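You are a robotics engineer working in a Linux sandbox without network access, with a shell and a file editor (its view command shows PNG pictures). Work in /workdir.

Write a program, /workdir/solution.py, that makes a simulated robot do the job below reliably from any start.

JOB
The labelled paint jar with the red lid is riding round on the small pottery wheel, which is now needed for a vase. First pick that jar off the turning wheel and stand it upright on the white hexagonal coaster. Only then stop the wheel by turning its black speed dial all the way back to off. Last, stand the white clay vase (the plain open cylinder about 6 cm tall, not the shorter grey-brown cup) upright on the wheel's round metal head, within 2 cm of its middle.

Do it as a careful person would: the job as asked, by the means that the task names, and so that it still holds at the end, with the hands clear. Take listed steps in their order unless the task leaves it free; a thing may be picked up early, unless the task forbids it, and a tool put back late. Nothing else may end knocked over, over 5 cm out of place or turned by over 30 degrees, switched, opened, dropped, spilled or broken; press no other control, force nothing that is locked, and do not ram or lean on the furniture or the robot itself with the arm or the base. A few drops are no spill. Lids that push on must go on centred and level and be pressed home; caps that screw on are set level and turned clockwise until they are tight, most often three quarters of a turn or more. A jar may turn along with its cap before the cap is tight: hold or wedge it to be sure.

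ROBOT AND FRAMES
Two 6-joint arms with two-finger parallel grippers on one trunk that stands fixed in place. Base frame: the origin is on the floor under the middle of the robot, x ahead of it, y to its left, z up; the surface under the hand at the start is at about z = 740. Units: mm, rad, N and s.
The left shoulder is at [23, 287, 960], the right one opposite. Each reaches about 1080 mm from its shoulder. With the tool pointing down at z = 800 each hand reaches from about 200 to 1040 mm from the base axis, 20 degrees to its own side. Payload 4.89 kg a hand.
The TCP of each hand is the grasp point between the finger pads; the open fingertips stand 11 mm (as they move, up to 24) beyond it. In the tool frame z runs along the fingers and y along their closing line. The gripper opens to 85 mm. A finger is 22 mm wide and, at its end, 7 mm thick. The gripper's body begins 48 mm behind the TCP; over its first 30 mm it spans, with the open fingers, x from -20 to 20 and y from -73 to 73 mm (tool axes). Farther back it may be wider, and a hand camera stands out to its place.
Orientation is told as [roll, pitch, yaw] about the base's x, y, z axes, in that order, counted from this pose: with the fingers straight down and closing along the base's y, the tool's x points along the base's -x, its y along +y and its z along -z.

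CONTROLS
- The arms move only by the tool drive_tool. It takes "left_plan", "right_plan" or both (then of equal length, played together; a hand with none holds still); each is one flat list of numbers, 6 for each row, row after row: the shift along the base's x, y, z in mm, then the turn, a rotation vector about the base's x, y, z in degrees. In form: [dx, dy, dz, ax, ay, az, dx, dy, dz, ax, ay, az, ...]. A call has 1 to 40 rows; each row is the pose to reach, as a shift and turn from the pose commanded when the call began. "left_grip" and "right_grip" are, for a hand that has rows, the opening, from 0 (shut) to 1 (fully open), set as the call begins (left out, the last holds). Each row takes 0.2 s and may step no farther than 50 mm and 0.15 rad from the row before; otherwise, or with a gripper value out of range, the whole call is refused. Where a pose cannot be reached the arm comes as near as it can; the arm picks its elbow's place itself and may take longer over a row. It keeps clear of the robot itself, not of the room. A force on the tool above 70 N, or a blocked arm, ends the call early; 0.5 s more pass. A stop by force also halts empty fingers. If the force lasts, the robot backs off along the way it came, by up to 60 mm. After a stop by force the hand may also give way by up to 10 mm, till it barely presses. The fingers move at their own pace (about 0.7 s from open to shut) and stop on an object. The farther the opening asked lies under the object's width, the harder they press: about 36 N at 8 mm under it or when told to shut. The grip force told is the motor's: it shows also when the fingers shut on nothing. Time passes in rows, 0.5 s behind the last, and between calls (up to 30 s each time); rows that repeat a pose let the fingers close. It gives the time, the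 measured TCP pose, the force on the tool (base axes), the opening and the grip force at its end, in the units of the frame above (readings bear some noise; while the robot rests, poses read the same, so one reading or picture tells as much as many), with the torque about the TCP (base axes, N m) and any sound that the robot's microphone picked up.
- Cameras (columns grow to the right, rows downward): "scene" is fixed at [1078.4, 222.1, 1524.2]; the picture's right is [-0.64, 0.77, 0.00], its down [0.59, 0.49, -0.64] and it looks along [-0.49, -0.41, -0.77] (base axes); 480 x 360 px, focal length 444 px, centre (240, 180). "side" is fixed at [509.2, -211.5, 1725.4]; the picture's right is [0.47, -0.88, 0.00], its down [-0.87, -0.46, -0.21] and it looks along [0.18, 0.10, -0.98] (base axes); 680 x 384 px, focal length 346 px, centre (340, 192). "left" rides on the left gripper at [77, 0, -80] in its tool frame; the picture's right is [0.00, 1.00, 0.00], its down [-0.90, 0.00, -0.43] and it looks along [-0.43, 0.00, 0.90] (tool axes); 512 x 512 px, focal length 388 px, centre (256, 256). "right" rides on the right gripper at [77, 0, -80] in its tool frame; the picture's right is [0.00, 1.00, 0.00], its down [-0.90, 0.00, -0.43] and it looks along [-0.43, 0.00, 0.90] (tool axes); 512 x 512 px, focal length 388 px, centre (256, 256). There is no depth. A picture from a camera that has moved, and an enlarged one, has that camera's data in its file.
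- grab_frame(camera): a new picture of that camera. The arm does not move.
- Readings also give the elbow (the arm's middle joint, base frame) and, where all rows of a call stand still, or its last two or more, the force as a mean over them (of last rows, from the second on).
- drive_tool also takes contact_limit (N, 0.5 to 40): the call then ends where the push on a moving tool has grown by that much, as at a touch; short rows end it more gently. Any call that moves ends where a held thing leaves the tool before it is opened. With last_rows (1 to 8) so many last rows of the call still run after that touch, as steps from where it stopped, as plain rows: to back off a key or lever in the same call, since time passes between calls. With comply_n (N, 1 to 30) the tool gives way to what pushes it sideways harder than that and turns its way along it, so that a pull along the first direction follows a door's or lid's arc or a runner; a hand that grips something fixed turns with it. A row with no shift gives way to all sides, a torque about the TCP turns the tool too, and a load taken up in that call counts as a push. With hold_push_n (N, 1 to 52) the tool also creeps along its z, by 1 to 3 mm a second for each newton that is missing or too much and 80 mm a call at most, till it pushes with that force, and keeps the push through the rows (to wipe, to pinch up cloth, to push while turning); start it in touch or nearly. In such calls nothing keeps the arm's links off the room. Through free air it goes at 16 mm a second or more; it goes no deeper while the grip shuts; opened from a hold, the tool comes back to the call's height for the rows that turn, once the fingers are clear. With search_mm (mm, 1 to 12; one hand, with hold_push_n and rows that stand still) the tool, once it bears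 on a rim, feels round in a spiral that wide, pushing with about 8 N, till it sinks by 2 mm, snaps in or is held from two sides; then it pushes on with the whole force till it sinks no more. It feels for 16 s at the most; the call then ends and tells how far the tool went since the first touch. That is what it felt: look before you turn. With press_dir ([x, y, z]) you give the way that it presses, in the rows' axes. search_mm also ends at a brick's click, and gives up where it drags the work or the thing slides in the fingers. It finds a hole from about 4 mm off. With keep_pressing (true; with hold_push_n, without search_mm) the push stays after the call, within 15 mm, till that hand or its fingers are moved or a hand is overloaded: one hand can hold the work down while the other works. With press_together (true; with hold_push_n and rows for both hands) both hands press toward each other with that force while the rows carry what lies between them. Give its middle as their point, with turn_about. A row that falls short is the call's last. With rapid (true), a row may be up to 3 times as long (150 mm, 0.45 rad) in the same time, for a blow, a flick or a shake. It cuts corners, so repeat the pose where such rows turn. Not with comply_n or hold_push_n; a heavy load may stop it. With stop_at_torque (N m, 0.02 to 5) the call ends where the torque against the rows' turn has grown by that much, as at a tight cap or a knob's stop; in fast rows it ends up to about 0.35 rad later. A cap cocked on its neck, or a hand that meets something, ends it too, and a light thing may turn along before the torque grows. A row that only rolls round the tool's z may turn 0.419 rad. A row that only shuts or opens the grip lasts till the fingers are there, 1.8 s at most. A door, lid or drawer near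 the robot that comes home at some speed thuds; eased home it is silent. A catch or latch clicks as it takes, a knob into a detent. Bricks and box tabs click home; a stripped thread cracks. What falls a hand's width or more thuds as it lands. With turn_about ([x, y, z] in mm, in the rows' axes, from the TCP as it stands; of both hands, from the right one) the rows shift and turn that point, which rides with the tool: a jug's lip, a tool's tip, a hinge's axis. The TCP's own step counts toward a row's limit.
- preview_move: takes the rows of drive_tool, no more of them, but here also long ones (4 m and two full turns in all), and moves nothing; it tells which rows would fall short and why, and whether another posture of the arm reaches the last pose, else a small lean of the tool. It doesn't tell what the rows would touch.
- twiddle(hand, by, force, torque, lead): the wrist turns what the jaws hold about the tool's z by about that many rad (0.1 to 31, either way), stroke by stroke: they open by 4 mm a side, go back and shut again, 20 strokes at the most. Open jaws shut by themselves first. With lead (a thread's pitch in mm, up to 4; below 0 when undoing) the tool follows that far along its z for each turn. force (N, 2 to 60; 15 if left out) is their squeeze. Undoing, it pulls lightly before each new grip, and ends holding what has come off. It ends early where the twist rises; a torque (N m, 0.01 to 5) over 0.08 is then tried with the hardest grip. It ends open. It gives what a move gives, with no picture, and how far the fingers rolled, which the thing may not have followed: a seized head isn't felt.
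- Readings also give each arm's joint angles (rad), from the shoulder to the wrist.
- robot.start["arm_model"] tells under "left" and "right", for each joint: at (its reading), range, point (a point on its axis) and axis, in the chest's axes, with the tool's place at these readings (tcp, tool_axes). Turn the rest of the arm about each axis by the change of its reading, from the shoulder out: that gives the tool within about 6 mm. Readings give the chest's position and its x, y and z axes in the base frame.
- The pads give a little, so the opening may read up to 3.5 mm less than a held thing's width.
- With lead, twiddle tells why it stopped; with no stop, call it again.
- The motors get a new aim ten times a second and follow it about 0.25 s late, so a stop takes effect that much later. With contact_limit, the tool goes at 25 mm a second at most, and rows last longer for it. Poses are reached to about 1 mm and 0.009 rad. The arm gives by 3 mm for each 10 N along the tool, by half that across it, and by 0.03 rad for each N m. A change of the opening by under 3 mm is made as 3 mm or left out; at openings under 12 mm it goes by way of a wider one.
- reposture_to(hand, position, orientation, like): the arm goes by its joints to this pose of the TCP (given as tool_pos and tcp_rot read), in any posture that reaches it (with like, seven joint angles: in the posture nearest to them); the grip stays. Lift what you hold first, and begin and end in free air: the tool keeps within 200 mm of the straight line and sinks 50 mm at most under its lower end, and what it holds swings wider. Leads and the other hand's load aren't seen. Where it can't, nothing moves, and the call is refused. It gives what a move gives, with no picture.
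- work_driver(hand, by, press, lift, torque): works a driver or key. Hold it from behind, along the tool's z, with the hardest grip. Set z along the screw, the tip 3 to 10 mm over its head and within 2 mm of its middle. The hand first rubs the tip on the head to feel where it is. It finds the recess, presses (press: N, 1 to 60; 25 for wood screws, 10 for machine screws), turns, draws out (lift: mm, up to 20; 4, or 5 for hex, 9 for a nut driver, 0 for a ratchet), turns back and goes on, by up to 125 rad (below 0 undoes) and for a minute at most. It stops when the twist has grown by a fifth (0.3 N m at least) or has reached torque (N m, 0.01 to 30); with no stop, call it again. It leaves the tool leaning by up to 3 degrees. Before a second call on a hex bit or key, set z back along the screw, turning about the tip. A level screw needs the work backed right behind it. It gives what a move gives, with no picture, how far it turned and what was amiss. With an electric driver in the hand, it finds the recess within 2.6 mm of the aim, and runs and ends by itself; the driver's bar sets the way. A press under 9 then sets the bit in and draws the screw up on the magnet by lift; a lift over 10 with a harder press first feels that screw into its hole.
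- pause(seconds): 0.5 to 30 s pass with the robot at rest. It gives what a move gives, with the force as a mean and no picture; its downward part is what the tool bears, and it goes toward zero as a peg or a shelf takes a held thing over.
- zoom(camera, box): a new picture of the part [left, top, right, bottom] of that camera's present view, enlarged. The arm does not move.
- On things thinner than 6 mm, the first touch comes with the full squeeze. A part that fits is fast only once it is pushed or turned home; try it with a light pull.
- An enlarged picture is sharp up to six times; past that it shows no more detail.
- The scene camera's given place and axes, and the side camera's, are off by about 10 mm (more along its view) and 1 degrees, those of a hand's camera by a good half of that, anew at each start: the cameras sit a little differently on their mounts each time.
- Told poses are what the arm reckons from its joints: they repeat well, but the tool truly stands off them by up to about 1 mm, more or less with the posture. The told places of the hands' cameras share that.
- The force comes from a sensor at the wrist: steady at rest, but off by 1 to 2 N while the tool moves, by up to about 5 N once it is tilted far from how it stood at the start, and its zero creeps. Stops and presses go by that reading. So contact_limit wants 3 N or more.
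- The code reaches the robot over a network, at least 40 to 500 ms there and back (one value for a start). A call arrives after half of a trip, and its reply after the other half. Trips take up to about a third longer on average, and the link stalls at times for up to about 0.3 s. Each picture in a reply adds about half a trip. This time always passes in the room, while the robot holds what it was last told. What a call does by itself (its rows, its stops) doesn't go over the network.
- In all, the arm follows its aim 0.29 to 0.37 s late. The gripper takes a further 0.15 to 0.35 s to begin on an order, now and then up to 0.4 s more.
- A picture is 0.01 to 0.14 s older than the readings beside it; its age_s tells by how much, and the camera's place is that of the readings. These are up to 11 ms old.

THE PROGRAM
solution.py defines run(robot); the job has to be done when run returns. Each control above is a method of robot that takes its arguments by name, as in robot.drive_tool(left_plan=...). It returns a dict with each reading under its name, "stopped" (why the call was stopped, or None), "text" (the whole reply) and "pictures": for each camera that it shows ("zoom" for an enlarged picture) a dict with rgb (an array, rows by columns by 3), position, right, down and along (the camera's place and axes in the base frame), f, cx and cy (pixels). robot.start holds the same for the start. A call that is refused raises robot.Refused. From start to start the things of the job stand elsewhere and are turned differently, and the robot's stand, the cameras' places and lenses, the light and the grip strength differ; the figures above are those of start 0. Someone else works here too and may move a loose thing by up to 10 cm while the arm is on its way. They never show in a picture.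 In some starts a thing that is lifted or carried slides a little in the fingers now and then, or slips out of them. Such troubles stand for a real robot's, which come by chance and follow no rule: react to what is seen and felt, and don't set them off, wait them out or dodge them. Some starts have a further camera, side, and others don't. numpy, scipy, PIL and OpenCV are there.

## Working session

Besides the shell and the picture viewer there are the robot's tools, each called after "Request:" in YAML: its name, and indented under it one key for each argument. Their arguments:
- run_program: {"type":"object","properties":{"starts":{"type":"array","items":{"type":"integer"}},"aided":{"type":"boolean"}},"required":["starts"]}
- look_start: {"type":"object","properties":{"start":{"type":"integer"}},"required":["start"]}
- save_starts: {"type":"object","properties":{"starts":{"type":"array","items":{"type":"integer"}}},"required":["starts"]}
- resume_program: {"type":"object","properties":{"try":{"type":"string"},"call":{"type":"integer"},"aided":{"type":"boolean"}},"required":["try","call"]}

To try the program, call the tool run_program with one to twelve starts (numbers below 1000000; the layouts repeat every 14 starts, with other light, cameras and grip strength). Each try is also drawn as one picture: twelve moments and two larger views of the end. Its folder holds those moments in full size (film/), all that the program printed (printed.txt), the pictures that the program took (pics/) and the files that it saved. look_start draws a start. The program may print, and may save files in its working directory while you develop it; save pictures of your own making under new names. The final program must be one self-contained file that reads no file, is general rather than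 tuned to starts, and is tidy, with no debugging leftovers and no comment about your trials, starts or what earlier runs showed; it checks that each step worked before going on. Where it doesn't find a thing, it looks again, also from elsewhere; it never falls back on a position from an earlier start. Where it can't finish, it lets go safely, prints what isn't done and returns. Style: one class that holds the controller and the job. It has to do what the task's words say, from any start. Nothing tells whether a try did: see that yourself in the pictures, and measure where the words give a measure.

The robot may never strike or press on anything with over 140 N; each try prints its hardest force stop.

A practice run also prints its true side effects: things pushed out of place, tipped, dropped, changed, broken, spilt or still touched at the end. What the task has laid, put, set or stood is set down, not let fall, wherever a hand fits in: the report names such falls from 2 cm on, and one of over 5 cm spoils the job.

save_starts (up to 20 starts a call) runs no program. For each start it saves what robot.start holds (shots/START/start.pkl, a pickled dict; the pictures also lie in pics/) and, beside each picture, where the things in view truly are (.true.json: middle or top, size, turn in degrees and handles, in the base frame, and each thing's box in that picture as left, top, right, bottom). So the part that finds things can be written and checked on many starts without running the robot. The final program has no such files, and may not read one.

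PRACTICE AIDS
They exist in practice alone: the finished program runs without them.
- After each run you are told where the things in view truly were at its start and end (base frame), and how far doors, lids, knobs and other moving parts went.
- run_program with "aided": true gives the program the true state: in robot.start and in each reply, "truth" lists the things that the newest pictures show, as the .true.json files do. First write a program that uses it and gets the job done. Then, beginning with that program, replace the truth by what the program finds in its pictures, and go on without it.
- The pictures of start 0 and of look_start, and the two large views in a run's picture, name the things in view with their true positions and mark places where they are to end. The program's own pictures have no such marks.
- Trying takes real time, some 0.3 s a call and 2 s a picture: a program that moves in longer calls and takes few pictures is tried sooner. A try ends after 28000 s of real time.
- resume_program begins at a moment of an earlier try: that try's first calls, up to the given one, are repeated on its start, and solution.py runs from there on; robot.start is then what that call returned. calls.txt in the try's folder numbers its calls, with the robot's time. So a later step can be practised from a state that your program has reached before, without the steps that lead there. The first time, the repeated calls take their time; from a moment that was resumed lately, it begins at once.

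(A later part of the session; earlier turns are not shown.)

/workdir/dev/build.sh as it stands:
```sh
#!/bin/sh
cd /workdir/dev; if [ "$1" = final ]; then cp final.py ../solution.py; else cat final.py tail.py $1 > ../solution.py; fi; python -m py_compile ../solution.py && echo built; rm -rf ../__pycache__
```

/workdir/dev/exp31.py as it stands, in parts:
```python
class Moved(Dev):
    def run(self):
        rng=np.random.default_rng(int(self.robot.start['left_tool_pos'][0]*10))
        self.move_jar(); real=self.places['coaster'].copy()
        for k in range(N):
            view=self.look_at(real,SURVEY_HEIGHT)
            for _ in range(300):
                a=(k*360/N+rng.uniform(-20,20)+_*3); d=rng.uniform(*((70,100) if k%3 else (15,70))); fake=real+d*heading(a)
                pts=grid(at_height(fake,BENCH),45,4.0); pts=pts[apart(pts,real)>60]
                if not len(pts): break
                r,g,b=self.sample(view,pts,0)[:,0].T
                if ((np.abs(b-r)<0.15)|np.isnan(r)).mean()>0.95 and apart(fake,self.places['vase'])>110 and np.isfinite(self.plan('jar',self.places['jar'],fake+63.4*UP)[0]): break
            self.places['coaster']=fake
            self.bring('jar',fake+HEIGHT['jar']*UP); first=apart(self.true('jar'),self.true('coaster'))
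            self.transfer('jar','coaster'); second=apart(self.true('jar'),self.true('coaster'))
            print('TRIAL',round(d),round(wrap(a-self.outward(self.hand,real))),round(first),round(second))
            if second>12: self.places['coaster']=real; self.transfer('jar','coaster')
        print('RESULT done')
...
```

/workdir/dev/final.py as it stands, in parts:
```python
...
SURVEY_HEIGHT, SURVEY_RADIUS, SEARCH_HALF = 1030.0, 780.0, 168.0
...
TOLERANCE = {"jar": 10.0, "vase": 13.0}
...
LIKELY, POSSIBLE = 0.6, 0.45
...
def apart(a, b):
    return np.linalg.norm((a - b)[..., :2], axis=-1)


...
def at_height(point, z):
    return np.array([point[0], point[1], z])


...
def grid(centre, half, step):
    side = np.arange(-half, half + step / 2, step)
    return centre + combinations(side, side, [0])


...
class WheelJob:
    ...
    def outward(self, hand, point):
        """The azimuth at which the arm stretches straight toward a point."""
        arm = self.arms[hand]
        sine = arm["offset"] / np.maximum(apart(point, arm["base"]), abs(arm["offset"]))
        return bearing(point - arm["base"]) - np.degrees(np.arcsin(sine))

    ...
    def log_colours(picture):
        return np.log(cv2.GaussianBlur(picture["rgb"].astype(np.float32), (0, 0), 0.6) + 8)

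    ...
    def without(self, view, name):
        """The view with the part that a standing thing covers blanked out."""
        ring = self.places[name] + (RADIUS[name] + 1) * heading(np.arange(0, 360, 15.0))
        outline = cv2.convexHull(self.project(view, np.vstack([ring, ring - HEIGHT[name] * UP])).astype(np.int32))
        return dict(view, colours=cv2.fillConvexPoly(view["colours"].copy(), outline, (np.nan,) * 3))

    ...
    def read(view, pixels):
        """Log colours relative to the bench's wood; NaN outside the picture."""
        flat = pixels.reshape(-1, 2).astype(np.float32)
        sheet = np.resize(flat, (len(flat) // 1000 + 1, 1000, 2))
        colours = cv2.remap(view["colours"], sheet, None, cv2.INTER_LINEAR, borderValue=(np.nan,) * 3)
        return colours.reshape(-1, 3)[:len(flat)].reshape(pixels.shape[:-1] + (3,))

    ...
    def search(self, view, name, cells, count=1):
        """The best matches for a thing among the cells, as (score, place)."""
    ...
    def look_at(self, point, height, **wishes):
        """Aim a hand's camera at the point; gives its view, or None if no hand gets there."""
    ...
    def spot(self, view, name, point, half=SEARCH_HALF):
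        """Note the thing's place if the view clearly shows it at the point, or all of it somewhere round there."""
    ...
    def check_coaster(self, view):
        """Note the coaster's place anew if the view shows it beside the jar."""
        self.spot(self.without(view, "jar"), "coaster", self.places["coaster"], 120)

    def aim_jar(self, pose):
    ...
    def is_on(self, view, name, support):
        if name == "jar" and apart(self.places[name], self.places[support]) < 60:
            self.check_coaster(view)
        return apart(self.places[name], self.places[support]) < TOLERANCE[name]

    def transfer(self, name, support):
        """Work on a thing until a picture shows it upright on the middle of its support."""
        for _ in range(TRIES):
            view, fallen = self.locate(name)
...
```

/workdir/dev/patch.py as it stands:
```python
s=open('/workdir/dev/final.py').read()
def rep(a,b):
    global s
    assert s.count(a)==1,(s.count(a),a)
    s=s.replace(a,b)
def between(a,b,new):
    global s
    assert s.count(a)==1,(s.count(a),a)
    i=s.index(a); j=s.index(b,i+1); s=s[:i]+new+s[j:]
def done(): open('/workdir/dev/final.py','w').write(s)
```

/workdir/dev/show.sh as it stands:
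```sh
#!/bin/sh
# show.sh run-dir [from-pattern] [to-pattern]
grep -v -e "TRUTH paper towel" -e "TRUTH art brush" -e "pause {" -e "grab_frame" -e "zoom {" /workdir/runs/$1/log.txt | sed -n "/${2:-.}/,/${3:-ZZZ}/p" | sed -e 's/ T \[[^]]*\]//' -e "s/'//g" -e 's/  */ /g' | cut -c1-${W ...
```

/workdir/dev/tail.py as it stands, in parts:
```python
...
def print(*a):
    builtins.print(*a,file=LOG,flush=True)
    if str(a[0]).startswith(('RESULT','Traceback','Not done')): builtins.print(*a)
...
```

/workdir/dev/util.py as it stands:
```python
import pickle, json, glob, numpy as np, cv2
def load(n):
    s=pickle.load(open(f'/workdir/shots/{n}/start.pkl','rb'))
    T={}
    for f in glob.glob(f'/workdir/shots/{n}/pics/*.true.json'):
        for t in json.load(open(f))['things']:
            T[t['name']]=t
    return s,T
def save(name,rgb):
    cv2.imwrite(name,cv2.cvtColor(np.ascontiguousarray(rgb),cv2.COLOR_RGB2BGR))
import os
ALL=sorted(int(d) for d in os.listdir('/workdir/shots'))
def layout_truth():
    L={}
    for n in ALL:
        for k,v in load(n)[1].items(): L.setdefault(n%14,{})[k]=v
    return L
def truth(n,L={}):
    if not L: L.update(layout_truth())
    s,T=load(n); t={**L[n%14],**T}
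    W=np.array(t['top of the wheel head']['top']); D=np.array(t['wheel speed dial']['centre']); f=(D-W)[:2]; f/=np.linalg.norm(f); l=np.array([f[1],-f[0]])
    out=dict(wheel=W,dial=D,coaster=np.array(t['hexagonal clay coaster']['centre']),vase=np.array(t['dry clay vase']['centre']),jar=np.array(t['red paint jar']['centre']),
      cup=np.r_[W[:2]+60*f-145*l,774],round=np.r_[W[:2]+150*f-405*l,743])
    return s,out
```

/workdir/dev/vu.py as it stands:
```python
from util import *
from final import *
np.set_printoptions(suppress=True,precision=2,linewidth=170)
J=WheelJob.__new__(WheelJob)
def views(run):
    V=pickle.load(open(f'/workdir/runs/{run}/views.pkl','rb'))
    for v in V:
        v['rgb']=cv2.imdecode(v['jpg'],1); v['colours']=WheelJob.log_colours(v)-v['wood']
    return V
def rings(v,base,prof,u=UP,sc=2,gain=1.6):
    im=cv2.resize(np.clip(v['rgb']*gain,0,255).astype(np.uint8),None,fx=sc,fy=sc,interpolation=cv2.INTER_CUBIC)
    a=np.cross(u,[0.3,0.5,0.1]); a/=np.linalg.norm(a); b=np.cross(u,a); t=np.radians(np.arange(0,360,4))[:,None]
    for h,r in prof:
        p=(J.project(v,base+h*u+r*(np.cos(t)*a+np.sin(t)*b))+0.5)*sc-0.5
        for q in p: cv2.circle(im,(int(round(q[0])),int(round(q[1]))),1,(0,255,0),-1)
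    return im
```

```bash
cd /workdir/dev; cat > t_c1.py <<'E'
from vu import *
import glob,os
on=[];off=[]
for d in sorted(glob.glob('/workdir/runs/0[123]*')):
    if not os.path.exists(d+'/views.pkl') or int(d.split('/')[-1][:3])<21: continue
    try: V=pickle.load(open(d+'/views.pkl','rb'))
    except Exception as e: continue
    for k,v in enumerate(V):
        S=[s for s in v['searches'] if s[0]=='jar']
        if v.get('held') or v['pose'] is None or not S or S[0][3][0][0]<0.88 or 'hexagonal clay coaster' not in v['truth']: continue
        p=S[0][3][0][1]
        if p[2]>820: continue
        v['rgb']=cv2.imdecode(v['jpg'],1); v['colours']=WheelJob.log_colours(v)-v['wood']
        C=at_height(v['truth']['hexagonal clay coaster']['centre'],747); J.places={'jar':p}
        w=J.without(v,'jar'); dist=apart(p,C)
        sc,pl=J.search(w,'coaster',grid(at_height(p,747),9,3.0))[0]
        (on if dist<10 else off).append((round(float(sc),2),round(float(dist)),round(float(apart(pl,C))),d.split('/')[-1],k))
print(len(on),sorted(on)[:14]); print('err',sorted(on,key=lambda r:-r[2])[:5]); print(len(off),sorted(off)[::-1][:14])
E
python t_c1.py
```

```text
97 [(0.32, 7, 2, '032_start64', 42), (0.38, 4, 1, '031_start67', 14), (0.39, 4, 1, '031_start67', 22), (0.42, 5, 0, '021_start39', 21), (0.5, 7, 2, '032_start64', 27), (0.52, 6, 1, '032_start64', 38), (0.54, 6, 3, '022_start40', 32), (0.55, 6, 1, '032_start56', 19), (0.59, 5, 2, '032_start64', 19), (0.59, 6, 2, '031_start64', 14), (0.59, 7, 1, '032_start56', 41), (0.6, 6, 2, '032_start64', 15), (0.6, 7, 2, '032_start56', 49), (0.6, 8, 1, '032_start62', 30)]
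err [(0.54, 6, 3, '022_start40', 32), (0.79, 5, 3, '031_start63', 27), (0.78, 5, 2, '021_start40', 19), (0.99, 1, 2, '022_start37', 18), (0.98, 3, 2, '022_start38', 18)]
97 [(1.0, 16, 1, '025_start44', 19), (0.8, 321, 329, '026_start44', 14), (0.64, 258, 251, '021_start40', 23), (0.43, 26, 9, '025_start44', 21), (0.37, 55, 60, '025_start55', 24), (0.36, 70, 87, '032_start56', 23), (0.35, 521, 528, '023_start44', 28), (0.35, 372, 369, '023_start43', 49), (0.33, 446, 454, '028_start61', 20), (0.33, 52, 62, '032_start62', 27), (0.32, 372, 369, '023_start43', 47), (0.32, 330, 341, '023_start44', 41), (0.31, 330, 341, '023_start44', 39), (0.3, 372, 381, '023_start43', 39)]
```

```bash
cd /workdir/dev; cat > p13.py <<'E'
from patch import *
rep('''        """Note the coaster's place anew if the view shows it beside the jar."""
        self.spot(self.without(view, "jar"), "coaster", self.places["coaster"], 120)
''','''        """Whether the view shows the coaster round the jar's foot, or beside it, in which case its place is noted."""
        view, point = self.without(view, "jar"), self.places["coaster"]
        return self.spot(view, "coaster", point, 120) or self.search(view, "coaster", point[None])[0][0] > LIKELY
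''')
rep('''        if name == "jar" and apart(self.places[name], self.places[support]) < 60:
            self.check_coaster(view)
''','''        if name == "jar" and apart(self.places[name], self.places[support]) < 60:
            point = self.places[support]
            for azimuth in self.outward(self.hand, point) + np.array([80, -80, 0]):
                if view and self.check_coaster(view):
                    break
                view = self.look_at(point, SURVEY_HEIGHT, azimuth=azimuth)
''')
done()
E
python p13.py; grep -n "def is_on" -A14 final.py
```

```text
876:    def is_on(self, view, name, support):
877-        if name == "jar" and apart(self.places[name], self.places[support]) < 60:
878-            point = self.places[support]
879-            for azimuth in self.outward(self.hand, point) + np.array([80, -80, 0]):
880-                if view and self.check_coaster(view):
881-                    break
882-                view = self.look_at(point, SURVEY_HEIGHT, azimuth=azimuth)
883-        return apart(self.places[name], self.places[support]) < TOLERANCE[name]
884-
885-    def transfer(self, name, support):
886-        """Work on a thing until a picture shows it upright on the middle of its support."""
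887-        for _ in range(TRIES):
888-            view, fallen = self.locate(name)
889-            if fallen:
890-                self.stand_up(name, *fallen)
```

```bash
cd /workdir/dev; cat > p14.py <<'E'
from patch import *
between('''    def is_on(''','''    def transfer(''','''    def is_on(self, view, name, support):
        point = self.places[support]
        if name == "jar" and apart(self.places[name], point) < 60 and not self.check_coaster(view):
            for azimuth in self.outward(self.hand, point) + np.array([80, -80, 0]):
                view = self.look_at(point, SURVEY_HEIGHT, azimuth=azimuth)
                if view and self.check_coaster(view):
                    break
        return apart(self.places[name], self.places[support]) < TOLERANCE[name]

''')
done()
E
python p14.py; cd ..; sed -i 's/^N=9/N=8/; s/a=(k\*360\/N+rng.uniform(-20,20)+_\*3); d=rng.uniform(\*((70,100) if k%3 else (15,70)))/a=self.outward(self.hand,real)+180+rng.uniform(-40,40)*(1+_\/30); d=rng.uniform(55,100)/' dev/exp31.py; grep -n "rng.uniform" dev/exp31.py; sh dev/build.sh exp31.py; python - <<'E'
import re
L=open('/workdir/runs/032_start64/log.txt').read().split('\n')
i=[k for k,l in enumerate(L) if l.startswith('TRIAL')][1]
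print('\n'.join(l[:170] for l in L[i-7:i+1]))
E
```

```text
9:                a=self.outward(self.hand,real)+180+rng.uniform(-40,40)*(1+_/30); d=rng.uniform(55,100); fake=real+d*heading(a)
built
  #78 t=201.7 r rows=9 {} -> [717.5 122.1 844.2  30.8  39.5] F [ 0.4  0.3 -2.4] T [0.07, -0.07, 0.01] open 85.1 0.1  
transfer jar coaster
  #79 t=204.8 r rows=11 {'right_grip': 1.0} -> [746.5 139.6 959.6  30.3   3.1] F [-1.1 -0.5 -0.1] T [0.06, -0.13, 0.03] open 85.1 0.1  
  #80 pause {'seconds': 0.5}
  #81 grab_frame {'camera': 'right'}
    search jar z 810 [(0.99, [749.0, 141.0]), (0.12, [796.7, 138.9])] err [-5.  -2.1]
    search coaster z 747 [(0.36, [776.6, 215.3]), (0.35, [743.5, 244.2])] err [ 95.6 131.3]
TRIAL 97 9 94 94
```

```bash
cd /workdir; sed -i 's/real)+180+rng/real)+rng/; s/rng.uniform(55,100)/rng.uniform(80,100)/' dev/exp31.py; sed -i 's/^N=8/N=5/' dev/exp31.py; sh dev/build.sh exp31.py
```

```text
built
```

Request:
run_program:
  starts: [64,67]
  aided: true

```text
start 64: the program ran to its end; ended at 545 s after 239 calls; force stops 0; side effects: none; picture: runs/033_start64/film.png
truly, at the start (base frame, mm): red paint jar middle [991.0, -86.0, 872.0], turned -5.0 degrees; hexagonal clay coaster middle [681.0, 84.0, 743.0], turned -57.0 degrees; wheel speed dial middle [902.0, -11.0, 794.0], turned to 60.0 degrees (shut 0.0, open 120.0); dry clay vase middle [847.0, 362.0, 771.0], turned -58.0 degrees; top of the wheel head top [976.0, -85.0, 842.0], turned 5.0 degrees; round clay coaster middle [583.0, -266.0, 743.0], turned -135.0 degrees; lump of soft clay middle [498.0, -379.0, 766.0]; unpainted clay star middle [723.0, -264.0, 752.0], turned -135.0 degrees; damp clay bowl middle [772.0, -206.0, 762.0], turned -135.0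 degrees; canvas board middle [513.0, -400.0, 746.0], turned -135.0 degrees; clay roller middle [555.0, -442.0, 765.0], turned -135.0 degrees; ware board middle [742.0, -170.0, 744.0], turned -135.0 degrees; water sprayer trigger middle [944.0, -286.0, 920.0], turned to -0.0 degrees (shut 0.0, open 20.0); damp clay tile middle [762.0, -90.0, 752.0], turned -135.0 degrees; damp clay cup middle [831.0, -145.0, 774.0], turned -135.0 degrees
truly, at the end (base frame, mm): red paint jar middle [679.0, 83.0, 777.0], turned -164.0 degrees; hexagonal clay coaster middle [681.0, 84.0, 743.0], turned -57.0 degrees; wheel speed dial middle [902.0, -11.0, 794.0], turned to 60.0 degrees (shut 0.0, open 120.0); dry clay vase middle [847.0, 362.0, 771.0], turned -58.0 degrees; top of the wheel head top [976.0, -85.0, 842.0], turned 67.0 degrees; red paint jar lid middle [679.0, 83.0, 804.0], turned -164.0 degrees; damp clay tile middle [762.0, -90.0, 752.0], turned -135.0 degrees; damp clay cup middle [831.0, -145.0, 774.0], turned -135.0 degrees; ware board middle [742.0, -170.0, 744.0], turned -135.0 degrees; kitchen scale tare button middle [968.0, 142.0, 759.0], slid to -0.0 (shut 0.0, open 2.0); wheel head middle [976.0, -85.0, 838.0], turned to 198921.5 degrees (shut 0.0, open 180.0); mini pottery wheel middle [955.0, -64.0, 787.0], turned -135.0 degrees; damp clay bowl middle [772.0, -206.0, 762.0], turned -135.0 degrees; unpainted clay star middle [723.0, -264.0, 752.0], turned -135.0 degrees; round clay coaster middle [583.0, -266.0, 743.0], turned -135.0 degrees; kitchen scale middle [1068.0, 120.0, 749.0], turned -135.0 degrees
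truly, parts that move: wheel speed dial turns from 0 (shut) to 120 (open) degrees: 60 at the start, 60 to 60 on the way, 60 at the end; water sprayer trigger turns from 0 (shut) to 20 (open) degrees: -0 at the start, -0 to -0 on the way, -0 at the end; kitchen scale tare button slides from 0 (shut) to 2 (open) mm: -0 at the start, -0 to -0 on the way, -0 at the end; wheel head turns from 0 (shut) to 180 (open) degrees: 10191.5 at the start, 10191.5 to 198922 on the way, 198922 at the end; top drawer slides from 0 (shut) to 304 (open) mm: 0 at the start, 0 to 0 on the way, 0 at the end
RESULT done

start 67: the program ran to its end; ended at 521 s after 238 calls; force stops 0; side effects: none; picture: runs/033_start67/film.png
truly, at the start (base frame, mm): red paint jar middle [987.0, -74.0, 872.0], turned 46.0 degrees; hexagonal clay coaster middle [508.0, -68.0, 743.0], turned -90.0 degrees; wheel speed dial middle [902.0, -10.0, 794.0], turned to 60.0 degrees (shut 0.0, open 120.0); dry clay vase middle [617.0, 164.0, 771.0], turned 90.0 degrees; top of the wheel head top [976.0, -85.0, 842.0], turned 56.0 degrees; water bowl middle [714.0, -452.0, 768.0], turned -135.0 degrees; clay roller middle [555.0, -442.0, 765.0], turned -135.0 degrees; unpainted clay star middle [723.0, -264.0, 752.0], turned -135.0 degrees; water jug middle [856.0, -368.0, 812.0], turned 115.0 degrees; lump of soft clay middle [498.0, -378.0, 766.0]; round clay coaster middle [583.0, -265.0, 743.0], turned -135.0 degrees; canvas board middle [513.0, -399.0, 746.0], turned -135.0 degrees; wooden modelling spatula middle [635.0, -517.0, 742.0], turned -45.0 degrees; water sprayer trigger middle [944.0, -286.0, 920.0], turned to -0.0 degrees (shut 0.0, open 20.0); art brush middle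 [805.0, -606.0, 864.0], turned -40.0 degrees; art brush middle [802.0, -619.0, 866.0], turned -37.0 degrees
truly, at the end (base frame, mm): red paint jar middle [506.0, -68.0, 777.0], turned -140.0 degrees; hexagonal clay coaster middle [508.0, -68.0, 743.0], turned -90.0 degrees; wheel speed dial middle [902.0, -10.0, 794.0], turned to 60.0 degrees (shut 0.0, open 120.0); dry clay vase middle [617.0, 164.0, 771.0], turned 90.0 degrees; top of the wheel head top [976.0, -85.0, 842.0], turned -9.0 degrees; red paint jar lid middle [506.0, -68.0, 804.0], turned -140.0 degrees; round clay coaster middle [583.0, -265.0, 743.0], turned -135.0 degrees; damp clay tile middle [762.0, -90.0, 752.0], turned -135.0 degrees; ware board middle [742.0, -170.0, 744.0], turned -135.0 degrees; unpainted clay star middle [723.0, -264.0, 752.0], turned -135.0 degrees; damp clay bowl middle [772.0, -206.0, 762.0], turned -135.0 degrees; damp clay cup middle [831.0, -144.0, 774.0], turned -135.0 degrees; lump of soft clay middle [498.0, -378.0, 766.0]; canvas board middle [513.0, -399.0, 746.0], turned -135.0 degrees; clay roller middle [555.0, -442.0, 765.0], turned -135.0 degrees
truly, parts that move: wheel speed dial turns from 0 (shut) to 120 (open) degrees: 60 at the start, 60 to 60 on the way, 60 at the end; water sprayer trigger turns from 0 (shut) to 20 (open) degrees: -0 at the start, -0 to -0 on the way, -0 at the end; wheel head turns from 0 (shut) to 180 (open) degrees: 11044.7 at the start, 11044.7 to 142992 on the way, 142992 at the end; kitchen scale tare button slides from 0 (shut) to 2 (open) mm: -0 at the start, -0 to -0 on the way, -0 at the end
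RESULT done
```

```bash
cd /workdir; for d in runs/033*; do echo $d; grep -e TRIAL -e RESULT $d/log.txt | tr '\n' ';'; echo; done; W=150 sh dev/show.sh 033_start67 'transfer jar' | grep -e "search coaster" -e TRIAL -e transfer -e aim_jar | grep -v "= aim" | head -50
```

```text
runs/033_start64
TRIAL 88 4 84 3;TRIAL 98 -3 95 4;TRIAL 95 -29 91 3;TRIAL 93 3 89 3;TRIAL 94 5 91 2;RESULT done;
runs/033_start67
TRIAL 88 33 86 2;TRIAL 99 -35 97 2;TRIAL 86 35 84 1;TRIAL 82 -16 79 3;TRIAL 81 4 1 2;RESULT done;
transfer jar coaster
aim_jar [507.2 -66.8 781.4 24.7 40. ]
 search coaster z 747 [(1.0, [507.2, -68.3]), (0.28, [606.3, -60.6])] err [-0.8 -0.3]
 search coaster z 747 [(0.78, [508.2, -66.8]), (0.32, [543.6, 6.6])] err [0.2 1.2]
 search coaster z 747 [(0.78, [508.2, -66.8]), (0.78, [508.2, -66.8])] err [0.2 1.2]
aim_jar [554.3 5.9 781.4 28.9 40. ]
 search coaster z 747 [(0.62, [646.3, 116.5]), (0.55, [621.8, 96.4])] err [138.3 184.5]
 search coaster z 747 [(0.15, [553.3, 7.4]), (0.15, [553.3, 7.4])] err [45.3 75.4]
transfer jar coaster
 search coaster z 747 [(1.0, [508.7, -67.3]), (0.46, [580.9, -43.3])] err [0.7 0.7]
aim_jar [508.7 -67.3 781.4 24.6 40. ]
 search coaster z 747 [(1.0, [507.7, -68.0]), (0.31, [504.6, 11.8])] err [-0.3 0. ]
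 search coaster z 747 [(0.72, [508.4, -67.0]), (0.37, [462.7, -71.5])] err [0.4 1. ]
 search coaster z 747 [(0.72, [508.4, -67.0]), (0.72, [508.4, -67.0])] err [0.4 1. ]
TRIAL 88 33 86 2
aim_jar [604.7 -85.5 781.4 19.5 40. ]
 search coaster z 747 [(0.38, [706.3, -109.6]), (0.37, [728.2, -146.1])] err [198.3 -41.6]
 search coaster z 747 [(0.02, [604.5, -83.1]), (0.02, [604.5, -83.1])] err [ 96.5 -15.1]
transfer jar coaster
 search coaster z 747 [(1.0, [509.2, -67.3]), (0.65, [654.0, -203.0])] err [1.2 0.7]
aim_jar [509.2 -67.3 781.4 24.6 40. ]
 search coaster z 747 [(0.99, [507.2, -68.3]), (0.27, [622.8, -71.7])] err [-0.8 -0.3]
 search coaster z 747 [(0.66, [508.2, -67.6]), (0.31, [553.0, -40.0])] err [0.2 0.4]
 search coaster z 747 [(0.66, [508.2, -67.6]), (0.66, [508.2, -67.6])] err [0.2 0.4]
TRIAL 99 -35 97 2
aim_jar [550.7 5.6 781.4 29.1 40. ]
 search coaster z 747 [(0.61, [646.8, 116.4]), (0.56, [621.0, 95.5])] err [138.8 184.4]
 search coaster z 747 [(0.11, [553.2, 7.6]), (0.11, [553.2, 7.6])] err [45.2 75.6]
transfer jar coaster
 search coaster z 747 [(1.0, [508.7, -67.4]), (0.42, [593.3, -27.5])] err [0.7 0.6]
aim_jar [508.7 -67.4 781.4 24.6 40. ]
 search coaster z 747 [(0.99, [508.5, -67.5]), (0.39, [533.2, -108.9])] err [0.5 0.5]
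 search coaster z 747 [(0.9, [508.2, -67.0]), (0.31, [521.0, -180.8])] err [0.2 1. ]
 search coaster z 747 [(0.9, [508.2, -67.0]), (0.9, [508.2, -67.0])] err [0.2 1. ]
TRIAL 86 35 84 1
aim_jar [588. -56.1 781.4 22.5 40. ]
 search coaster z 747 [(0.33, [690.0, -79.5]), (0.27, [602.0, 25.3])] err [182. -11.5]
 search coaster z 747 [(0.14, [585.0, -56.6]), (0.14, [585.0, -56.6])] err [77. 11.4]
transfer jar coaster
 search coaster z 747 [(1.0, [508.8, -67.4]), (0.46, [677.3, -159.5])] err [0.8 0.6]
aim_jar [508.8 -67.4 781.4 24.6 40. ]
 search coaster z 747 [(0.99, [507.3, -68.5]), (0.33, [627.8, -66.8])] err [-0.7 -0.5]
 search coaster z 747 [(0.48, [480.6, -55.2]), (0.35, [491.0, -191.2])] err [-27.4 12.8]
 search coaster z 747 [(0.51, [507.8, -67.0]), (0.51, [507.8, -67.0])] err [-0.2 1. ]
 search coaster z 747 [(0.71, [508.3, -66.0]), (0.44, [410.5, -120.2])] err [0.3 2. ]
 search coaster z 747 [(0.71, [508.3, -66.0]), (0.71, [508.3, -66.0])] err [0.3 2. ]
TRIAL 82 -16 79 3
transfer jar coaster
aim_jar [578.6 -29.8 781.4 25.1 40. ]
 search coaster z 747 [(0.97, [507.3, -68.3]), (0.52, [638.6, 75.7])] err [-0.7 -0.3]
```

```bash
cd /workdir; cp dev/final.py dev/final_v6.py; sh dev/build.sh exp26.py
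```

```text
built
```

Request:
run_program:
  starts: [70,71,72,73,74,75]
  aided: true

```text
start 70: the program ran to its end; ended at 492 s after 213 calls; force stops 0; side effects: red paint was dropped, not set down; dry vase was dropped, not set down; picture: runs/034_start70/film.png
truly, at the start (base frame, mm): red paint jar middle [991.0, -150.0, 872.0], turned 21.0 degrees; hexagonal clay coaster middle [541.0, -193.0, 743.0], turned -72.0 degrees; wheel speed dial middle [902.0, -81.0, 794.0], turned to 60.0 degrees (shut 0.0, open 120.0); dry clay vase middle [713.0, -84.0, 771.0], turned -99.0 degrees; top of the wheel head top [976.0, -155.0, 842.0], turned 31.0 degrees; lump of soft clay middle [498.0, -449.0, 766.0]; round clay coaster middle [584.0, -336.0, 743.0], turned -135.0 degrees; clay roller middle [555.0, -513.0, 765.0], turned -135.0 degrees; canvas board middle [513.0, -470.0, 746.0], turned -135.0 degrees; unpainted clay star middle [723.0, -335.0, 752.0], turned -135.0 degrees; water bowl middle [714.0, -523.0, 768.0], turned -135.0 degrees; damp clay bowl middle [772.0, -277.0, 762.0], turned -135.0 degrees; ware board middle [743.0, -240.0, 744.0], turned -135.0 degrees; water sprayer trigger middle [944.0, -356.0, 920.0], turned to -0.0 degrees (shut 0.0, open 20.0); water jug middle [856.0, -438.0, 812.0], turned 115.0 degrees; wooden modelling spatula middle [635.0, -588.0, 742.0], turned -45.0 degrees
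truly, at the end (base frame, mm): red paint jar middle [539.0, -190.0, 777.0], turned 122.0 degrees; hexagonal clay coaster middle [541.0, -193.0, 743.0], turned -72.0 degrees; wheel speed dial middle [902.0, -81.0, 794.0], turned to 0.0 degrees (shut 0.0, open 120.0); dry clay vase middle [977.0, -155.0, 873.0], turned -41.0 degrees; top of the wheel head top [976.0, -155.0, 842.0], turned 20.0 degrees; lump of soft clay middle [498.0, -449.0, 766.0]; clay roller middle [555.0, -513.0, 765.0], turned -135.0 degrees; canvas board middle [513.0, -470.0, 746.0], turned -135.0 degrees; round clay coaster middle [584.0, -336.0, 743.0], turned -135.0 degrees; pink sponge middle [485.0, -718.0, 756.0]; care card middle [569.0, -654.0, 740.0], its own corners [[499.0, -631.0, 740.0], [582.0, -727.0, 740.0], [640.0, -677.0, 740.0], [556.0, -581.0, 740.0]], 100% lying open; red paint jar lid middle [539.0, -190.0, 804.0], turned 122.0 degrees; wooden modelling spatula middle [635.0, -588.0, 742.0], turned -45.0 degrees; emery cloth middle [383.0, -736.0, 743.0], its own corners [[366.0, -682.0, 755.0], [284.0, -702.0, 744.0], [456.0, -828.0, 745.0], [466.0, -771.0, 740.0]], 100% lying open; water bowl middle [714.0, -523.0, 768.0], turned -135.0 degrees; sanding sponge middle [258.0, -721.0, 753.0]
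truly, parts that move: wheel speed dial turns from 0 (shut) to 120 (open) degrees: 60 at the start, -0 to 60 on the way, 0 at the end; water sprayer trigger turns from 0 (shut) to 20 (open) degrees: -0 at the start, -0 to -0 on the way, -0 at the end; wheel head turns from 0 (shut) to 180 (open) degrees: 6163.1 at the start, 6163.1 to 114635 on the way, 114635 at the end; kitchen scale tare button slides from 0 (shut) to 2 (open) mm: -0 at the start, -0 to -0 on the way, -0 at the end; top drawer slides from 0 (shut) to 304 (open) mm: 0 at the start, 0 to 0 on the way, 0 at the end; heat dial turns from 0 (shut) to 120 (open) degrees: 0 at the start, 0 to 0 on the way, 0 at the end; power knob turns from 0 (shut) to 70 (open) degrees: 0 at the start, 0 to 0 on the way, 0 at the end
RESULT jar [ 539. -190.  777.] [ 541. -193.  743.]
RESULT vase [ 977. -155.  873.] [ 976. -155.  842.]

start 71: the program ran to its end; ended at 506 s after 233 calls; force stops 0; side effects: dry vase tipped; dry vase was dropped, not set down; red paint was dropped, not set down; dry clay vase was let fall 13 cm into its place; picture: runs/034_start71/film.png
truly, at the start (base frame, mm): red paint jar middle [1003.0, -36.0, 872.0], turned 121.0 degrees; hexagonal clay coaster middle [503.0, -34.0, 743.0], turned 120.0 degrees; wheel speed dial middle [937.0, 25.0, 794.0], turned to 60.0 degrees (shut 0.0, open 120.0); dry clay vase middle [970.0, 308.0, 771.0], turned 97.0 degrees; top of the wheel head top [1011.0, -49.0, 842.0], turned 131.0 degrees; unpainted clay star middle [758.0, -229.0, 752.0], turned -135.0 degrees; water sprayer trigger middle [979.0, -250.0, 920.0], turned to -0.0 degrees (shut 0.0, open 20.0); water jug middle [891.0, -332.0, 812.0], turned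 115.0 degrees; round clay coaster middle [619.0, -230.0, 743.0], turned -135.0 degrees; water bowl middle [750.0, -417.0, 768.0], turned -135.0 degrees; damp clay bowl middle [808.0, -171.0, 762.0], turned -135.0 degrees; clay roller middle [591.0, -406.0, 765.0], turned -135.0 degrees; lump of soft clay middle [533.0, -343.0, 766.0]; ware board middle [778.0, -134.0, 744.0], turned -135.0 degrees; canvas board middle [548.0, -364.0, 746.0], turned -135.0 degrees; damp clay cup middle [866.0, -109.0, 774.0], turned -135.0 degrees
truly, at the end (base frame, mm): red paint jar middle [501.0, -36.0, 777.0], turned 113.0 degrees; hexagonal clay coaster middle [503.0, -34.0, 743.0], turned 120.0 degrees; wheel speed dial middle [937.0, 25.0, 794.0], turned to 0.0 degrees (shut 0.0, open 120.0); dry clay vase middle [999.0, 268.0, 771.0], turned -131.0 degrees; top of the wheel head top [1011.0, -49.0, 842.0], turned -110.0 degrees; sanding sponge middle [294.0, -615.0, 753.0]; clay chiminea middle [283.0, -728.0, 792.0], turned -151.0 degrees; emery cloth middle [418.0, -630.0, 743.0], its own corners [[402.0, -576.0, 755.0], [319.0, -596.0, 744.0], [492.0, -722.0, 745.0], [501.0, -665.0, 740.0]], 100% lying open; clay pinch bowl middle [197.0, -746.0, 751.0], turned -135.0 degrees; paper towel middle [249.0, -749.0, 740.0], its own corners [[253.0, -642.0, 740.0], [129.0, -777.0, 740.0], [248.0, -878.0, 740.0], [372.0, -703.0, 740.0]], 100% lying open; pink sponge middle [520.0, -612.0, 756.0]; tall clay pot middle [221.0, -801.0, 761.0], turned -135.0 degrees
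truly, parts that move: wheel speed dial turns from 0 (shut) to 120 (open) degrees: 60 at the start, -0 to 60 on the way, 0 at the end; water sprayer trigger turns from 0 (shut) to 20 (open) degrees: -0 at the start, -0 to -0 on the way, -0 at the end; kitchen scale tare button slides from 0 (shut) to 2 (open) mm: -0 at the start, -0 to -0 on the way, -0 at the end; wheel head turns from 0 (shut) to 180 (open) degrees: 13744.7 at the start, 13744.7 to 112345 on the way, 112345 at the end; top drawer slides from 0 (shut) to 304 (open) mm: 0 at the start, 0 to 0 on the way, 0 at the end; heat dial turns from 0 (shut) to 120 (open) degrees: 0 at the start, 0 to 0 on the way, 0 at the end; power knob turns from 0 (shut) to 70 (open) degrees: 0 at the start, 0 to 0 on the way, 0 at the end
RESULT jar [501. -36. 777.] [503. -34. 743.]
Traceback (most recent call last):
  File "solution.py", line 1061, in run
    try: j.run()
         ~~~~~^^
  File "solution.py", line 1056, in run
    self.stop_wheel(); self.todo='vase'; self.transfer('vase','wheel'); print('RESULT vase',self.true('vase'),self.true('wheel'))
                                         ~~~~~~~~~~~~~^^^^^^^^^^^^^^^^
  File "solution.py", line 1024, in f
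    print(name,*[x for x in a if not isinstance(x,dict) and not callable(x)]); r=getattr(WheelJob,name)(self,*a,**k)
                                                                                 ~~~~~~~~~~~~~~~~~~~~~~^^^^^^^^^^^^^
  File "solution.py", line 888, in transfer
    view, fallen = self.locate(name)
                   ~~~~~~~~~~~^^^^^^
  File "solution.py", line 648, in locate
    fallen = apart(point, self.places[name]) < ROLL and self.find_fallen(view, name, point)
                                                        ~~~~~~~~~~~~~~~~^^^^^^^^^^^^^^^^^^^
  File "solution.py", line 1024, in f
    print(name,*[x for x in a if not isinstance(x,dict) and not callable(x)]); r=getattr(WheelJob,name)(self,*a,**k)
                                                                                 ~~~~~~~~~~~~~~~~~~~~~~^^^^^^^^^^^^^
  File "solution.py", line 621, in find_fallen
    score, middle, axis = self.search_body([view], name, middles[self.shows(view, middles)], axes, 4)
                          ~~~~~~~~~~~~~~~~^^^^^^^^^^^^^^^^^^^^^^^^^^^^^^^^^^^^^^^^^^^^^^^^^^^^^^^^^^^
  File "solution.py", line 1013, in search_body
    m=super().search_body(views,name,*a); t=self.true(name); print('    body',name,[v['id'] for v in views],round(float(m[0]),2),m[1],round(bearing(m[2])),m[2][2],'err',None if t is None else m[1]-t); return m
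  File "solution.py", line 519, in search_body
    axis, middle = np.unravel_index(scores.argmax(), scores.shape)
                                    ~~~~~~~~~~~~~^^
ValueError: attempt to get argmax of an empty sequence

start 72: the program ran to its end; ended at 534 s after 239 calls; force stops 0; side effects: red paint tipped; red paint was dropped, not set down; picture: runs/034_start72/film.png
truly, at the start (base frame, mm): red paint jar middle [696.0, 595.0, 872.0], turned 105.0 degrees; hexagonal clay coaster middle [324.0, 312.0, 743.0], turned -161.0 degrees; wheel speed dial middle [595.0, 580.0, 794.0], turned to 60.0 degrees (shut 0.0, open 120.0); dry clay vase middle [489.0, 608.0, 771.0], turned -36.0 degrees; top of the wheel head top [700.0, 580.0, 842.0], turned 115.0 degrees; lump of soft clay middle [570.0, 34.0, 766.0]; clay roller middle [655.0, 30.0, 765.0], turned -90.0 degrees; canvas board middle [595.0, 30.0, 746.0], turned -90.0 degrees; round clay coaster middle [550.0, 175.0, 743.0], turned -90.0 degrees; damp clay tile middle [553.0, 425.0, 752.0], turned -90.0 degrees; red paint jar lid middle [696.0, 595.0, 899.0], turned 105.0 degrees; damp clay cup middle [640.0, 435.0, 774.0], turned -90.0 degrees; wooden modelling spatula middle [765.0, 33.0, 742.0], turned 0.0 degrees; water bowl middle [775.0, 135.0, 768.0], turned -90.0 degrees; care card middle [765.0, -60.0, 740.0], its own corners [[699.0, -94.0, 740.0], [826.0, -103.0, 740.0], [831.0, -27.0, 740.0], [704.0, -18.0, 740.0]], 100% lying open; wheel head middle [700.0, 580.0, 838.0], turned to 2725.1 degrees (shut 0.0, open 180.0)
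truly, at the end (base frame, mm): red paint jar middle [604.0, 457.0, 777.0], turned -38.0 degrees; hexagonal clay coaster middle [324.0, 312.0, 743.0], turned -161.0 degrees; wheel speed dial middle [595.0, 580.0, 794.0], turned to 60.0 degrees (shut 0.0, open 120.0); dry clay vase middle [489.0, 608.0, 771.0], turned -36.0 degrees; top of the wheel head top [700.0, 580.0, 842.0], turned -11.0 degrees; red paint jar lid middle [594.0, 432.0, 780.0], turned -38.0 degrees; damp clay tile middle [553.0, 425.0, 752.0], turned -90.0 degrees; damp clay cup middle [648.0, 436.0, 774.0], turned -67.0 degrees; ware board middle [595.0, 355.0, 744.0], turned -90.0 degrees; wheel head middle [700.0, 580.0, 838.0], turned to 194839.1 degrees (shut 0.0, open 180.0); damp clay bowl middle [642.0, 350.0, 762.0], turned -90.0 degrees; mini pottery wheel middle [671.0, 580.0, 787.0], turned -90.0 degrees; unpainted clay star middle [648.0, 274.0, 752.0], turned -90.0 degrees; water sprayer trigger middle [819.0, 415.0, 920.0], turned to -0.0 degrees (shut 0.0, open 20.0); kitchen scale tare button middle [534.0, 735.0, 759.0], slid to -0.0 (shut 0.0, open 2.0); water sprayer middle [850.0, 415.0, 852.0], turned 0.0 degrees
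truly, parts that move: wheel speed dial turns from 0 (shut) to 120 (open) degrees: 60 at the start, 60 to 60 on the way, 60 at the end; wheel head turns from 0 (shut) to 180 (open) degrees: 2725.1 at the start, 2725.1 to 194839 on the way, 194839 at the end; kitchen scale tare button slides from 0 (shut) to 2 (open) mm: -0 at the start, -0 to -0 on the way, -0 at the end; water sprayer trigger turns from 0 (shut) to 20 (open) degrees: -0 at the start, -0 to -0 on the way, -0 at the end; heat dial turns from 0 (shut) to 120 (open) degrees: 0 at the start, 0 to 0 on the way, 0 at the end; power knob turns from 0 (shut) to 70 (open) degrees: 0 at the start, 0 to 0 on the way, 0 at the end; dryer door turns from 0 (shut) to 115 (open) degrees: 0 at the start, 0 to 0 on the way, 0 at the end
Not done the jar is not on the middle of the coaster

start 73: the program ran to its end; ended at 374 s after 158 calls; force stops 0; side effects: none; picture: runs/034_start73/film.png
truly, at the start (base frame, mm): red paint jar middle [985.0, -1.0, 872.0], turned 57.0 degrees; hexagonal clay coaster middle [792.0, 136.0, 743.0], turned 89.0 degrees; wheel speed dial middle [902.0, 60.0, 794.0], turned to 60.0 degrees (shut 0.0, open 120.0); dry clay vase middle [910.0, 416.0, 771.0], turned -16.0 degrees; round clay coaster middle [583.0, -195.0, 743.0], turned -135.0 degrees; lump of soft clay middle [498.0, -308.0, 766.0]; canvas board middle [513.0, -329.0, 746.0], turned -135.0 degrees; clay roller middle [555.0, -371.0, 765.0], turned -135.0 degrees; unpainted clay star middle [723.0, -193.0, 752.0], turned -135.0 degrees; ware board middle [742.0, -99.0, 744.0], turned -135.0 degrees; damp clay bowl middle [772.0, -135.0, 762.0], turned -135.0 degrees; water bowl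 middle [714.0, -382.0, 768.0], turned -135.0 degrees; damp clay tile middle [762.0, -20.0, 752.0], turned -135.0 degrees; damp clay cup middle [831.0, -74.0, 774.0], turned -135.0 degrees; wooden modelling spatula middle [635.0, -447.0, 742.0], turned -45.0 degrees; water jug middle [856.0, -297.0, 812.0], turned 115.0 degrees
truly, at the end (base frame, mm): red paint jar middle [788.0, 134.0, 777.0], turned 2.0 degrees; hexagonal clay coaster middle [792.0, 136.0, 743.0], turned 89.0 degrees; wheel speed dial middle [902.0, 60.0, 794.0], turned to 0.0 degrees (shut 0.0, open 120.0); dry clay vase middle [976.0, -17.0, 873.0], turned -126.0 degrees; top of the wheel head top [976.0, -14.0, 842.0], turned -131.0 degrees; pink sponge middle [484.0, -576.0, 756.0]; clay roller middle [555.0, -371.0, 765.0], turned -135.0 degrees; emery cloth middle [383.0, -595.0, 743.0], its own corners [[366.0, -541.0, 755.0], [284.0, -561.0, 744.0], [456.0, -686.0, 745.0], [465.0, -629.0, 740.0]], 100% lying open; lump of soft clay middle [498.0, -308.0, 766.0]; care card middle [569.0, -513.0, 740.0], its own corners [[499.0, -490.0, 740.0], [582.0, -586.0, 740.0], [640.0, -536.0, 740.0], [556.0, -440.0, 740.0]], 100% lying open; canvas board middle [513.0, -329.0, 746.0], turned -135.0 degrees; sanding sponge middle [258.0, -580.0, 753.0]; rubber stamp middle [566.0, -643.0, 777.0], turned -125.0 degrees; wooden modelling spatula middle [635.0, -447.0, 742.0], turned -45.0 degrees; clay chiminea middle [248.0, -693.0, 792.0], turned -151.0 degrees; art brush middle [775.0, -554.0, 866.0], turned -117.0 degrees
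truly, parts that move: wheel speed dial turns from 0 (shut) to 120 (open) degrees: 60 at the start, -0 to 60.4 on the way, 0 at the end; kitchen scale tare button slides from 0 (shut) to 2 (open) mm: -0 at the start, -0 to -0 on the way, -0 at the end; wheel head turns from 0 (shut) to 180 (open) degrees: 6224.3 at the start, 6224.3 to 81003.5 on the way, 81003.5 at the end; water sprayer trigger turns from 0 (shut) to 20 (open) degrees: -0 at the start, -0 to -0 on the way, -0 at the end; top drawer slides from 0 (shut) to 304 (open) mm: 0 at the start, 0 to 0 on the way, 0 at the end; heat dial turns from 0 (shut) to 120 (open) degrees: 0 at the start, 0 to 0 on the way, 0 at the end; power knob turns from 0 (shut) to 70 (open) degrees: 0 at the start, 0 to 0 on the way, 0 at the end
RESULT jar [788. 134. 777.] [792. 136. 743.]
RESULT vase [976. -17. 873.] [976. -14. 842.]

start 74: the program ran to its end; ended at 480 s after 185 calls; force stops 0; side effects: red paint was dropped, not set down; dry vase was dropped, not set down; picture: runs/034_start74/film.png
truly, at the start (base frame, mm): red paint jar middle [988.0, -95.0, 872.0], turned -37.0 degrees; hexagonal clay coaster middle [761.0, 221.0, 743.0], turned -162.0 degrees; wheel speed dial middle [902.0, -11.0, 794.0], turned to 60.0 degrees (shut 0.0, open 120.0); dry clay vase middle [703.0, 82.0, 771.0], turned -149.0 degrees; top of the wheel head top [976.0, -85.0, 842.0], turned -27.0 degrees; round clay coaster middle [583.0, -266.0, 743.0], turned -135.0 degrees; lump of soft clay middle [498.0, -379.0, 766.0]; unpainted clay star middle [723.0, -264.0, 752.0], turned -135.0 degrees; canvas board middle [513.0, -400.0, 746.0], turned -135.0 degrees; clay roller middle [555.0, -442.0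, 765.0], turned -135.0 degrees; ware board middle [742.0, -170.0, 744.0], turned -135.0 degrees; damp clay bowl middle [772.0, -206.0, 762.0], turned -135.0 degrees; damp clay tile middle [762.0, -90.0, 752.0], turned -135.0 degrees; damp clay cup middle [831.0, -145.0, 774.0], turned -135.0 degrees
truly, at the end (base frame, mm): red paint jar middle [759.0, 222.0, 777.0], turned -20.0 degrees; hexagonal clay coaster middle [761.0, 221.0, 743.0], turned -162.0 degrees; wheel speed dial middle [902.0, -11.0, 794.0], turned to 0.0 degrees (shut 0.0, open 120.0); dry clay vase middle [976.0, -86.0, 873.0], turned -112.0 degrees; top of the wheel head top [976.0, -85.0, 842.0], turned 164.0 degrees; lump of soft clay middle [498.0, -379.0, 766.0]; clay roller middle [555.0, -442.0, 765.0], turned -135.0 degrees; canvas board middle [513.0, -400.0, 746.0], turned -135.0 degrees; pink sponge middle [484.0, -647.0, 756.0]; care card middle [569.0, -583.0, 740.0], its own corners [[499.0, -560.0, 740.0], [582.0, -656.0, 740.0], [640.0, -606.0, 740.0], [556.0, -511.0, 740.0]], 100% lying open; emery cloth middle [383.0, -665.0, 743.0], its own corners [[366.0, -612.0, 755.0], [284.0, -631.0, 744.0], [456.0, -757.0, 745.0], [465.0, -700.0, 740.0]], 100% lying open; sanding sponge middle [258.0, -651.0, 753.0]; wooden modelling spatula middle [635.0, -518.0, 742.0], turned -45.0 degrees; rubber stamp middle [566.0, -714.0, 777.0], turned -125.0 degrees; art brush middle [775.0, -624.0, 866.0], turned -117.0 degrees; round clay coaster middle [583.0, -266.0, 743.0], turned -135.0 degrees
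truly, parts that move: wheel speed dial turns from 0 (shut) to 120 (open) degrees: 60 at the start, -0 to 60 on the way, 0 at the end; wheel head turns from 0 (shut) to 180 (open) degrees: 6015.5 at the start, 6015.5 to 113699 on the way, 113699 at the end; kitchen scale tare button slides from 0 (shut) to 2 (open) mm: -0 at the start, -0 to -0 on the way, -0 at the end; water sprayer trigger turns from 0 (shut) to 20 (open) degrees: -0 at the start, -0 to -0 on the way, -0 at the end; heat dial turns from 0 (shut) to 120 (open) degrees: 0 at the start, 0 to 0 on the way, 0 at the end; power knob turns from 0 (shut) to 70 (open) degrees: 0 at the start, 0 to 0 on the way, 0 at the end
RESULT jar [759. 222. 777.] [761. 221. 743.]
RESULT vase [976. -86. 873.] [976. -85. 842.]

start 75: the program ran to its end; ended at 695 s after 253 calls; force stops 0; side effects: none; picture: runs/034_start75/film.png
truly, at the start (base frame, mm): red paint jar middle [735.0, 578.0, 872.0], turned -172.0 degrees; hexagonal clay coaster middle [370.0, 382.0, 743.0], turned 152.0 degrees; wheel speed dial middle [645.0, 580.0, 794.0], turned to 60.0 degrees (shut 0.0, open 120.0); dry clay vase middle [319.0, 619.0, 771.0], turned -59.0 degrees; top of the wheel head top [750.0, 580.0, 842.0], turned -162.0 degrees; red paint jar lid middle [735.0, 578.0, 899.0], turned -172.0 degrees; kitchen scale tare button middle [584.0, 735.0, 759.0], slid to -0.0 (shut 0.0, open 2.0); lump of soft clay middle [620.0, 34.0, 766.0]; wheel head middle [750.0, 580.0, 838.0], turned to 2807.9 degrees (shut 0.0, open 180.0); damp clay tile middle [603.0, 425.0, 752.0], turned -90.0 degrees; mini pottery wheel middle [721.0, 580.0, 787.0], turned -90.0 degrees; canvas board middle [645.0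, 30.0, 746.0], turned -90.0 degrees; kitchen scale middle [670.0, 790.0, 749.0], turned -90.0 degrees; round clay coaster middle [600.0, 175.0, 743.0], turned -90.0 degrees; damp clay cup middle [690.0, 435.0, 774.0], turned -90.0 degrees; clay roller middle [705.0, 30.0, 765.0], turned -90.0 degrees
truly, at the end (base frame, mm): red paint jar middle [370.0, 380.0, 777.0], turned 145.0 degrees; hexagonal clay coaster middle [370.0, 382.0, 743.0], turned 152.0 degrees; wheel speed dial middle [645.0, 580.0, 794.0], turned to 0.0 degrees (shut 0.0, open 120.0); dry clay vase middle [750.0, 580.0, 873.0], turned -41.0 degrees; top of the wheel head top [750.0, 580.0, 842.0], turned -36.0 degrees; red paint jar lid middle [370.0, 380.0, 804.0], turned 145.0 degrees; damp clay tile middle [603.0, 425.0, 752.0], turned -90.0 degrees; damp clay cup middle [690.0, 435.0, 774.0], turned -90.0 degrees; clay pinch bowl middle [667.0, -488.0, 751.0], turned -90.0 degrees; clay stopper middle [661.0, -527.0, 748.0], turned -90.0 degrees; wheel head middle [750.0, 580.0, 838.0], turned to 188333.9 degrees (shut 0.0, open 180.0); ware board middle [645.0, 355.0, 744.0], turned -90.0 degrees; sanding sponge middle [643.0, -328.0, 753.0]; clay chiminea middle [715.0, -415.0, 792.0], turned -106.0 degrees; clay ball middle [673.0, -615.0, 749.0], turned -90.0 degrees; damp clay bowl middle [692.0, 350.0, 762.0], turned -90.0 degrees
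truly, parts that move: wheel speed dial turns from 0 (shut) to 120 (open) degrees: 60 at the start, -0 to 60.3 on the way, 0 at the end; kitchen scale tare button slides from 0 (shut) to 2 (open) mm: -0 at the start, -0 to -0 on the way, -0 at the end; wheel head turns from 0 (shut) to 180 (open) degrees: 2807.9 at the start, 2807.9 to 188334 on the way, 188334 at the end; water sprayer trigger turns from 0 (shut) to 20 (open) degrees: -0 at the start, -0 to -0 on the way, -0 at the end; power knob turns from 0 (shut) to 70 (open) degrees: 0 at the start, 0 to 0 on the way, 0 at the end; heat dial turns from 0 (shut) to 120 (open) degrees: 0 at the start, 0 to 0 on the way, 0 at the end; dryer door turns from 0 (shut) to 115 (open) degrees: 0 at the start, 0 to 0 on the way, 0 at the end
RESULT jar [370. 380. 777.] [370. 382. 743.]
RESULT vase [750. 580. 873.] [750. 580. 842.]
```

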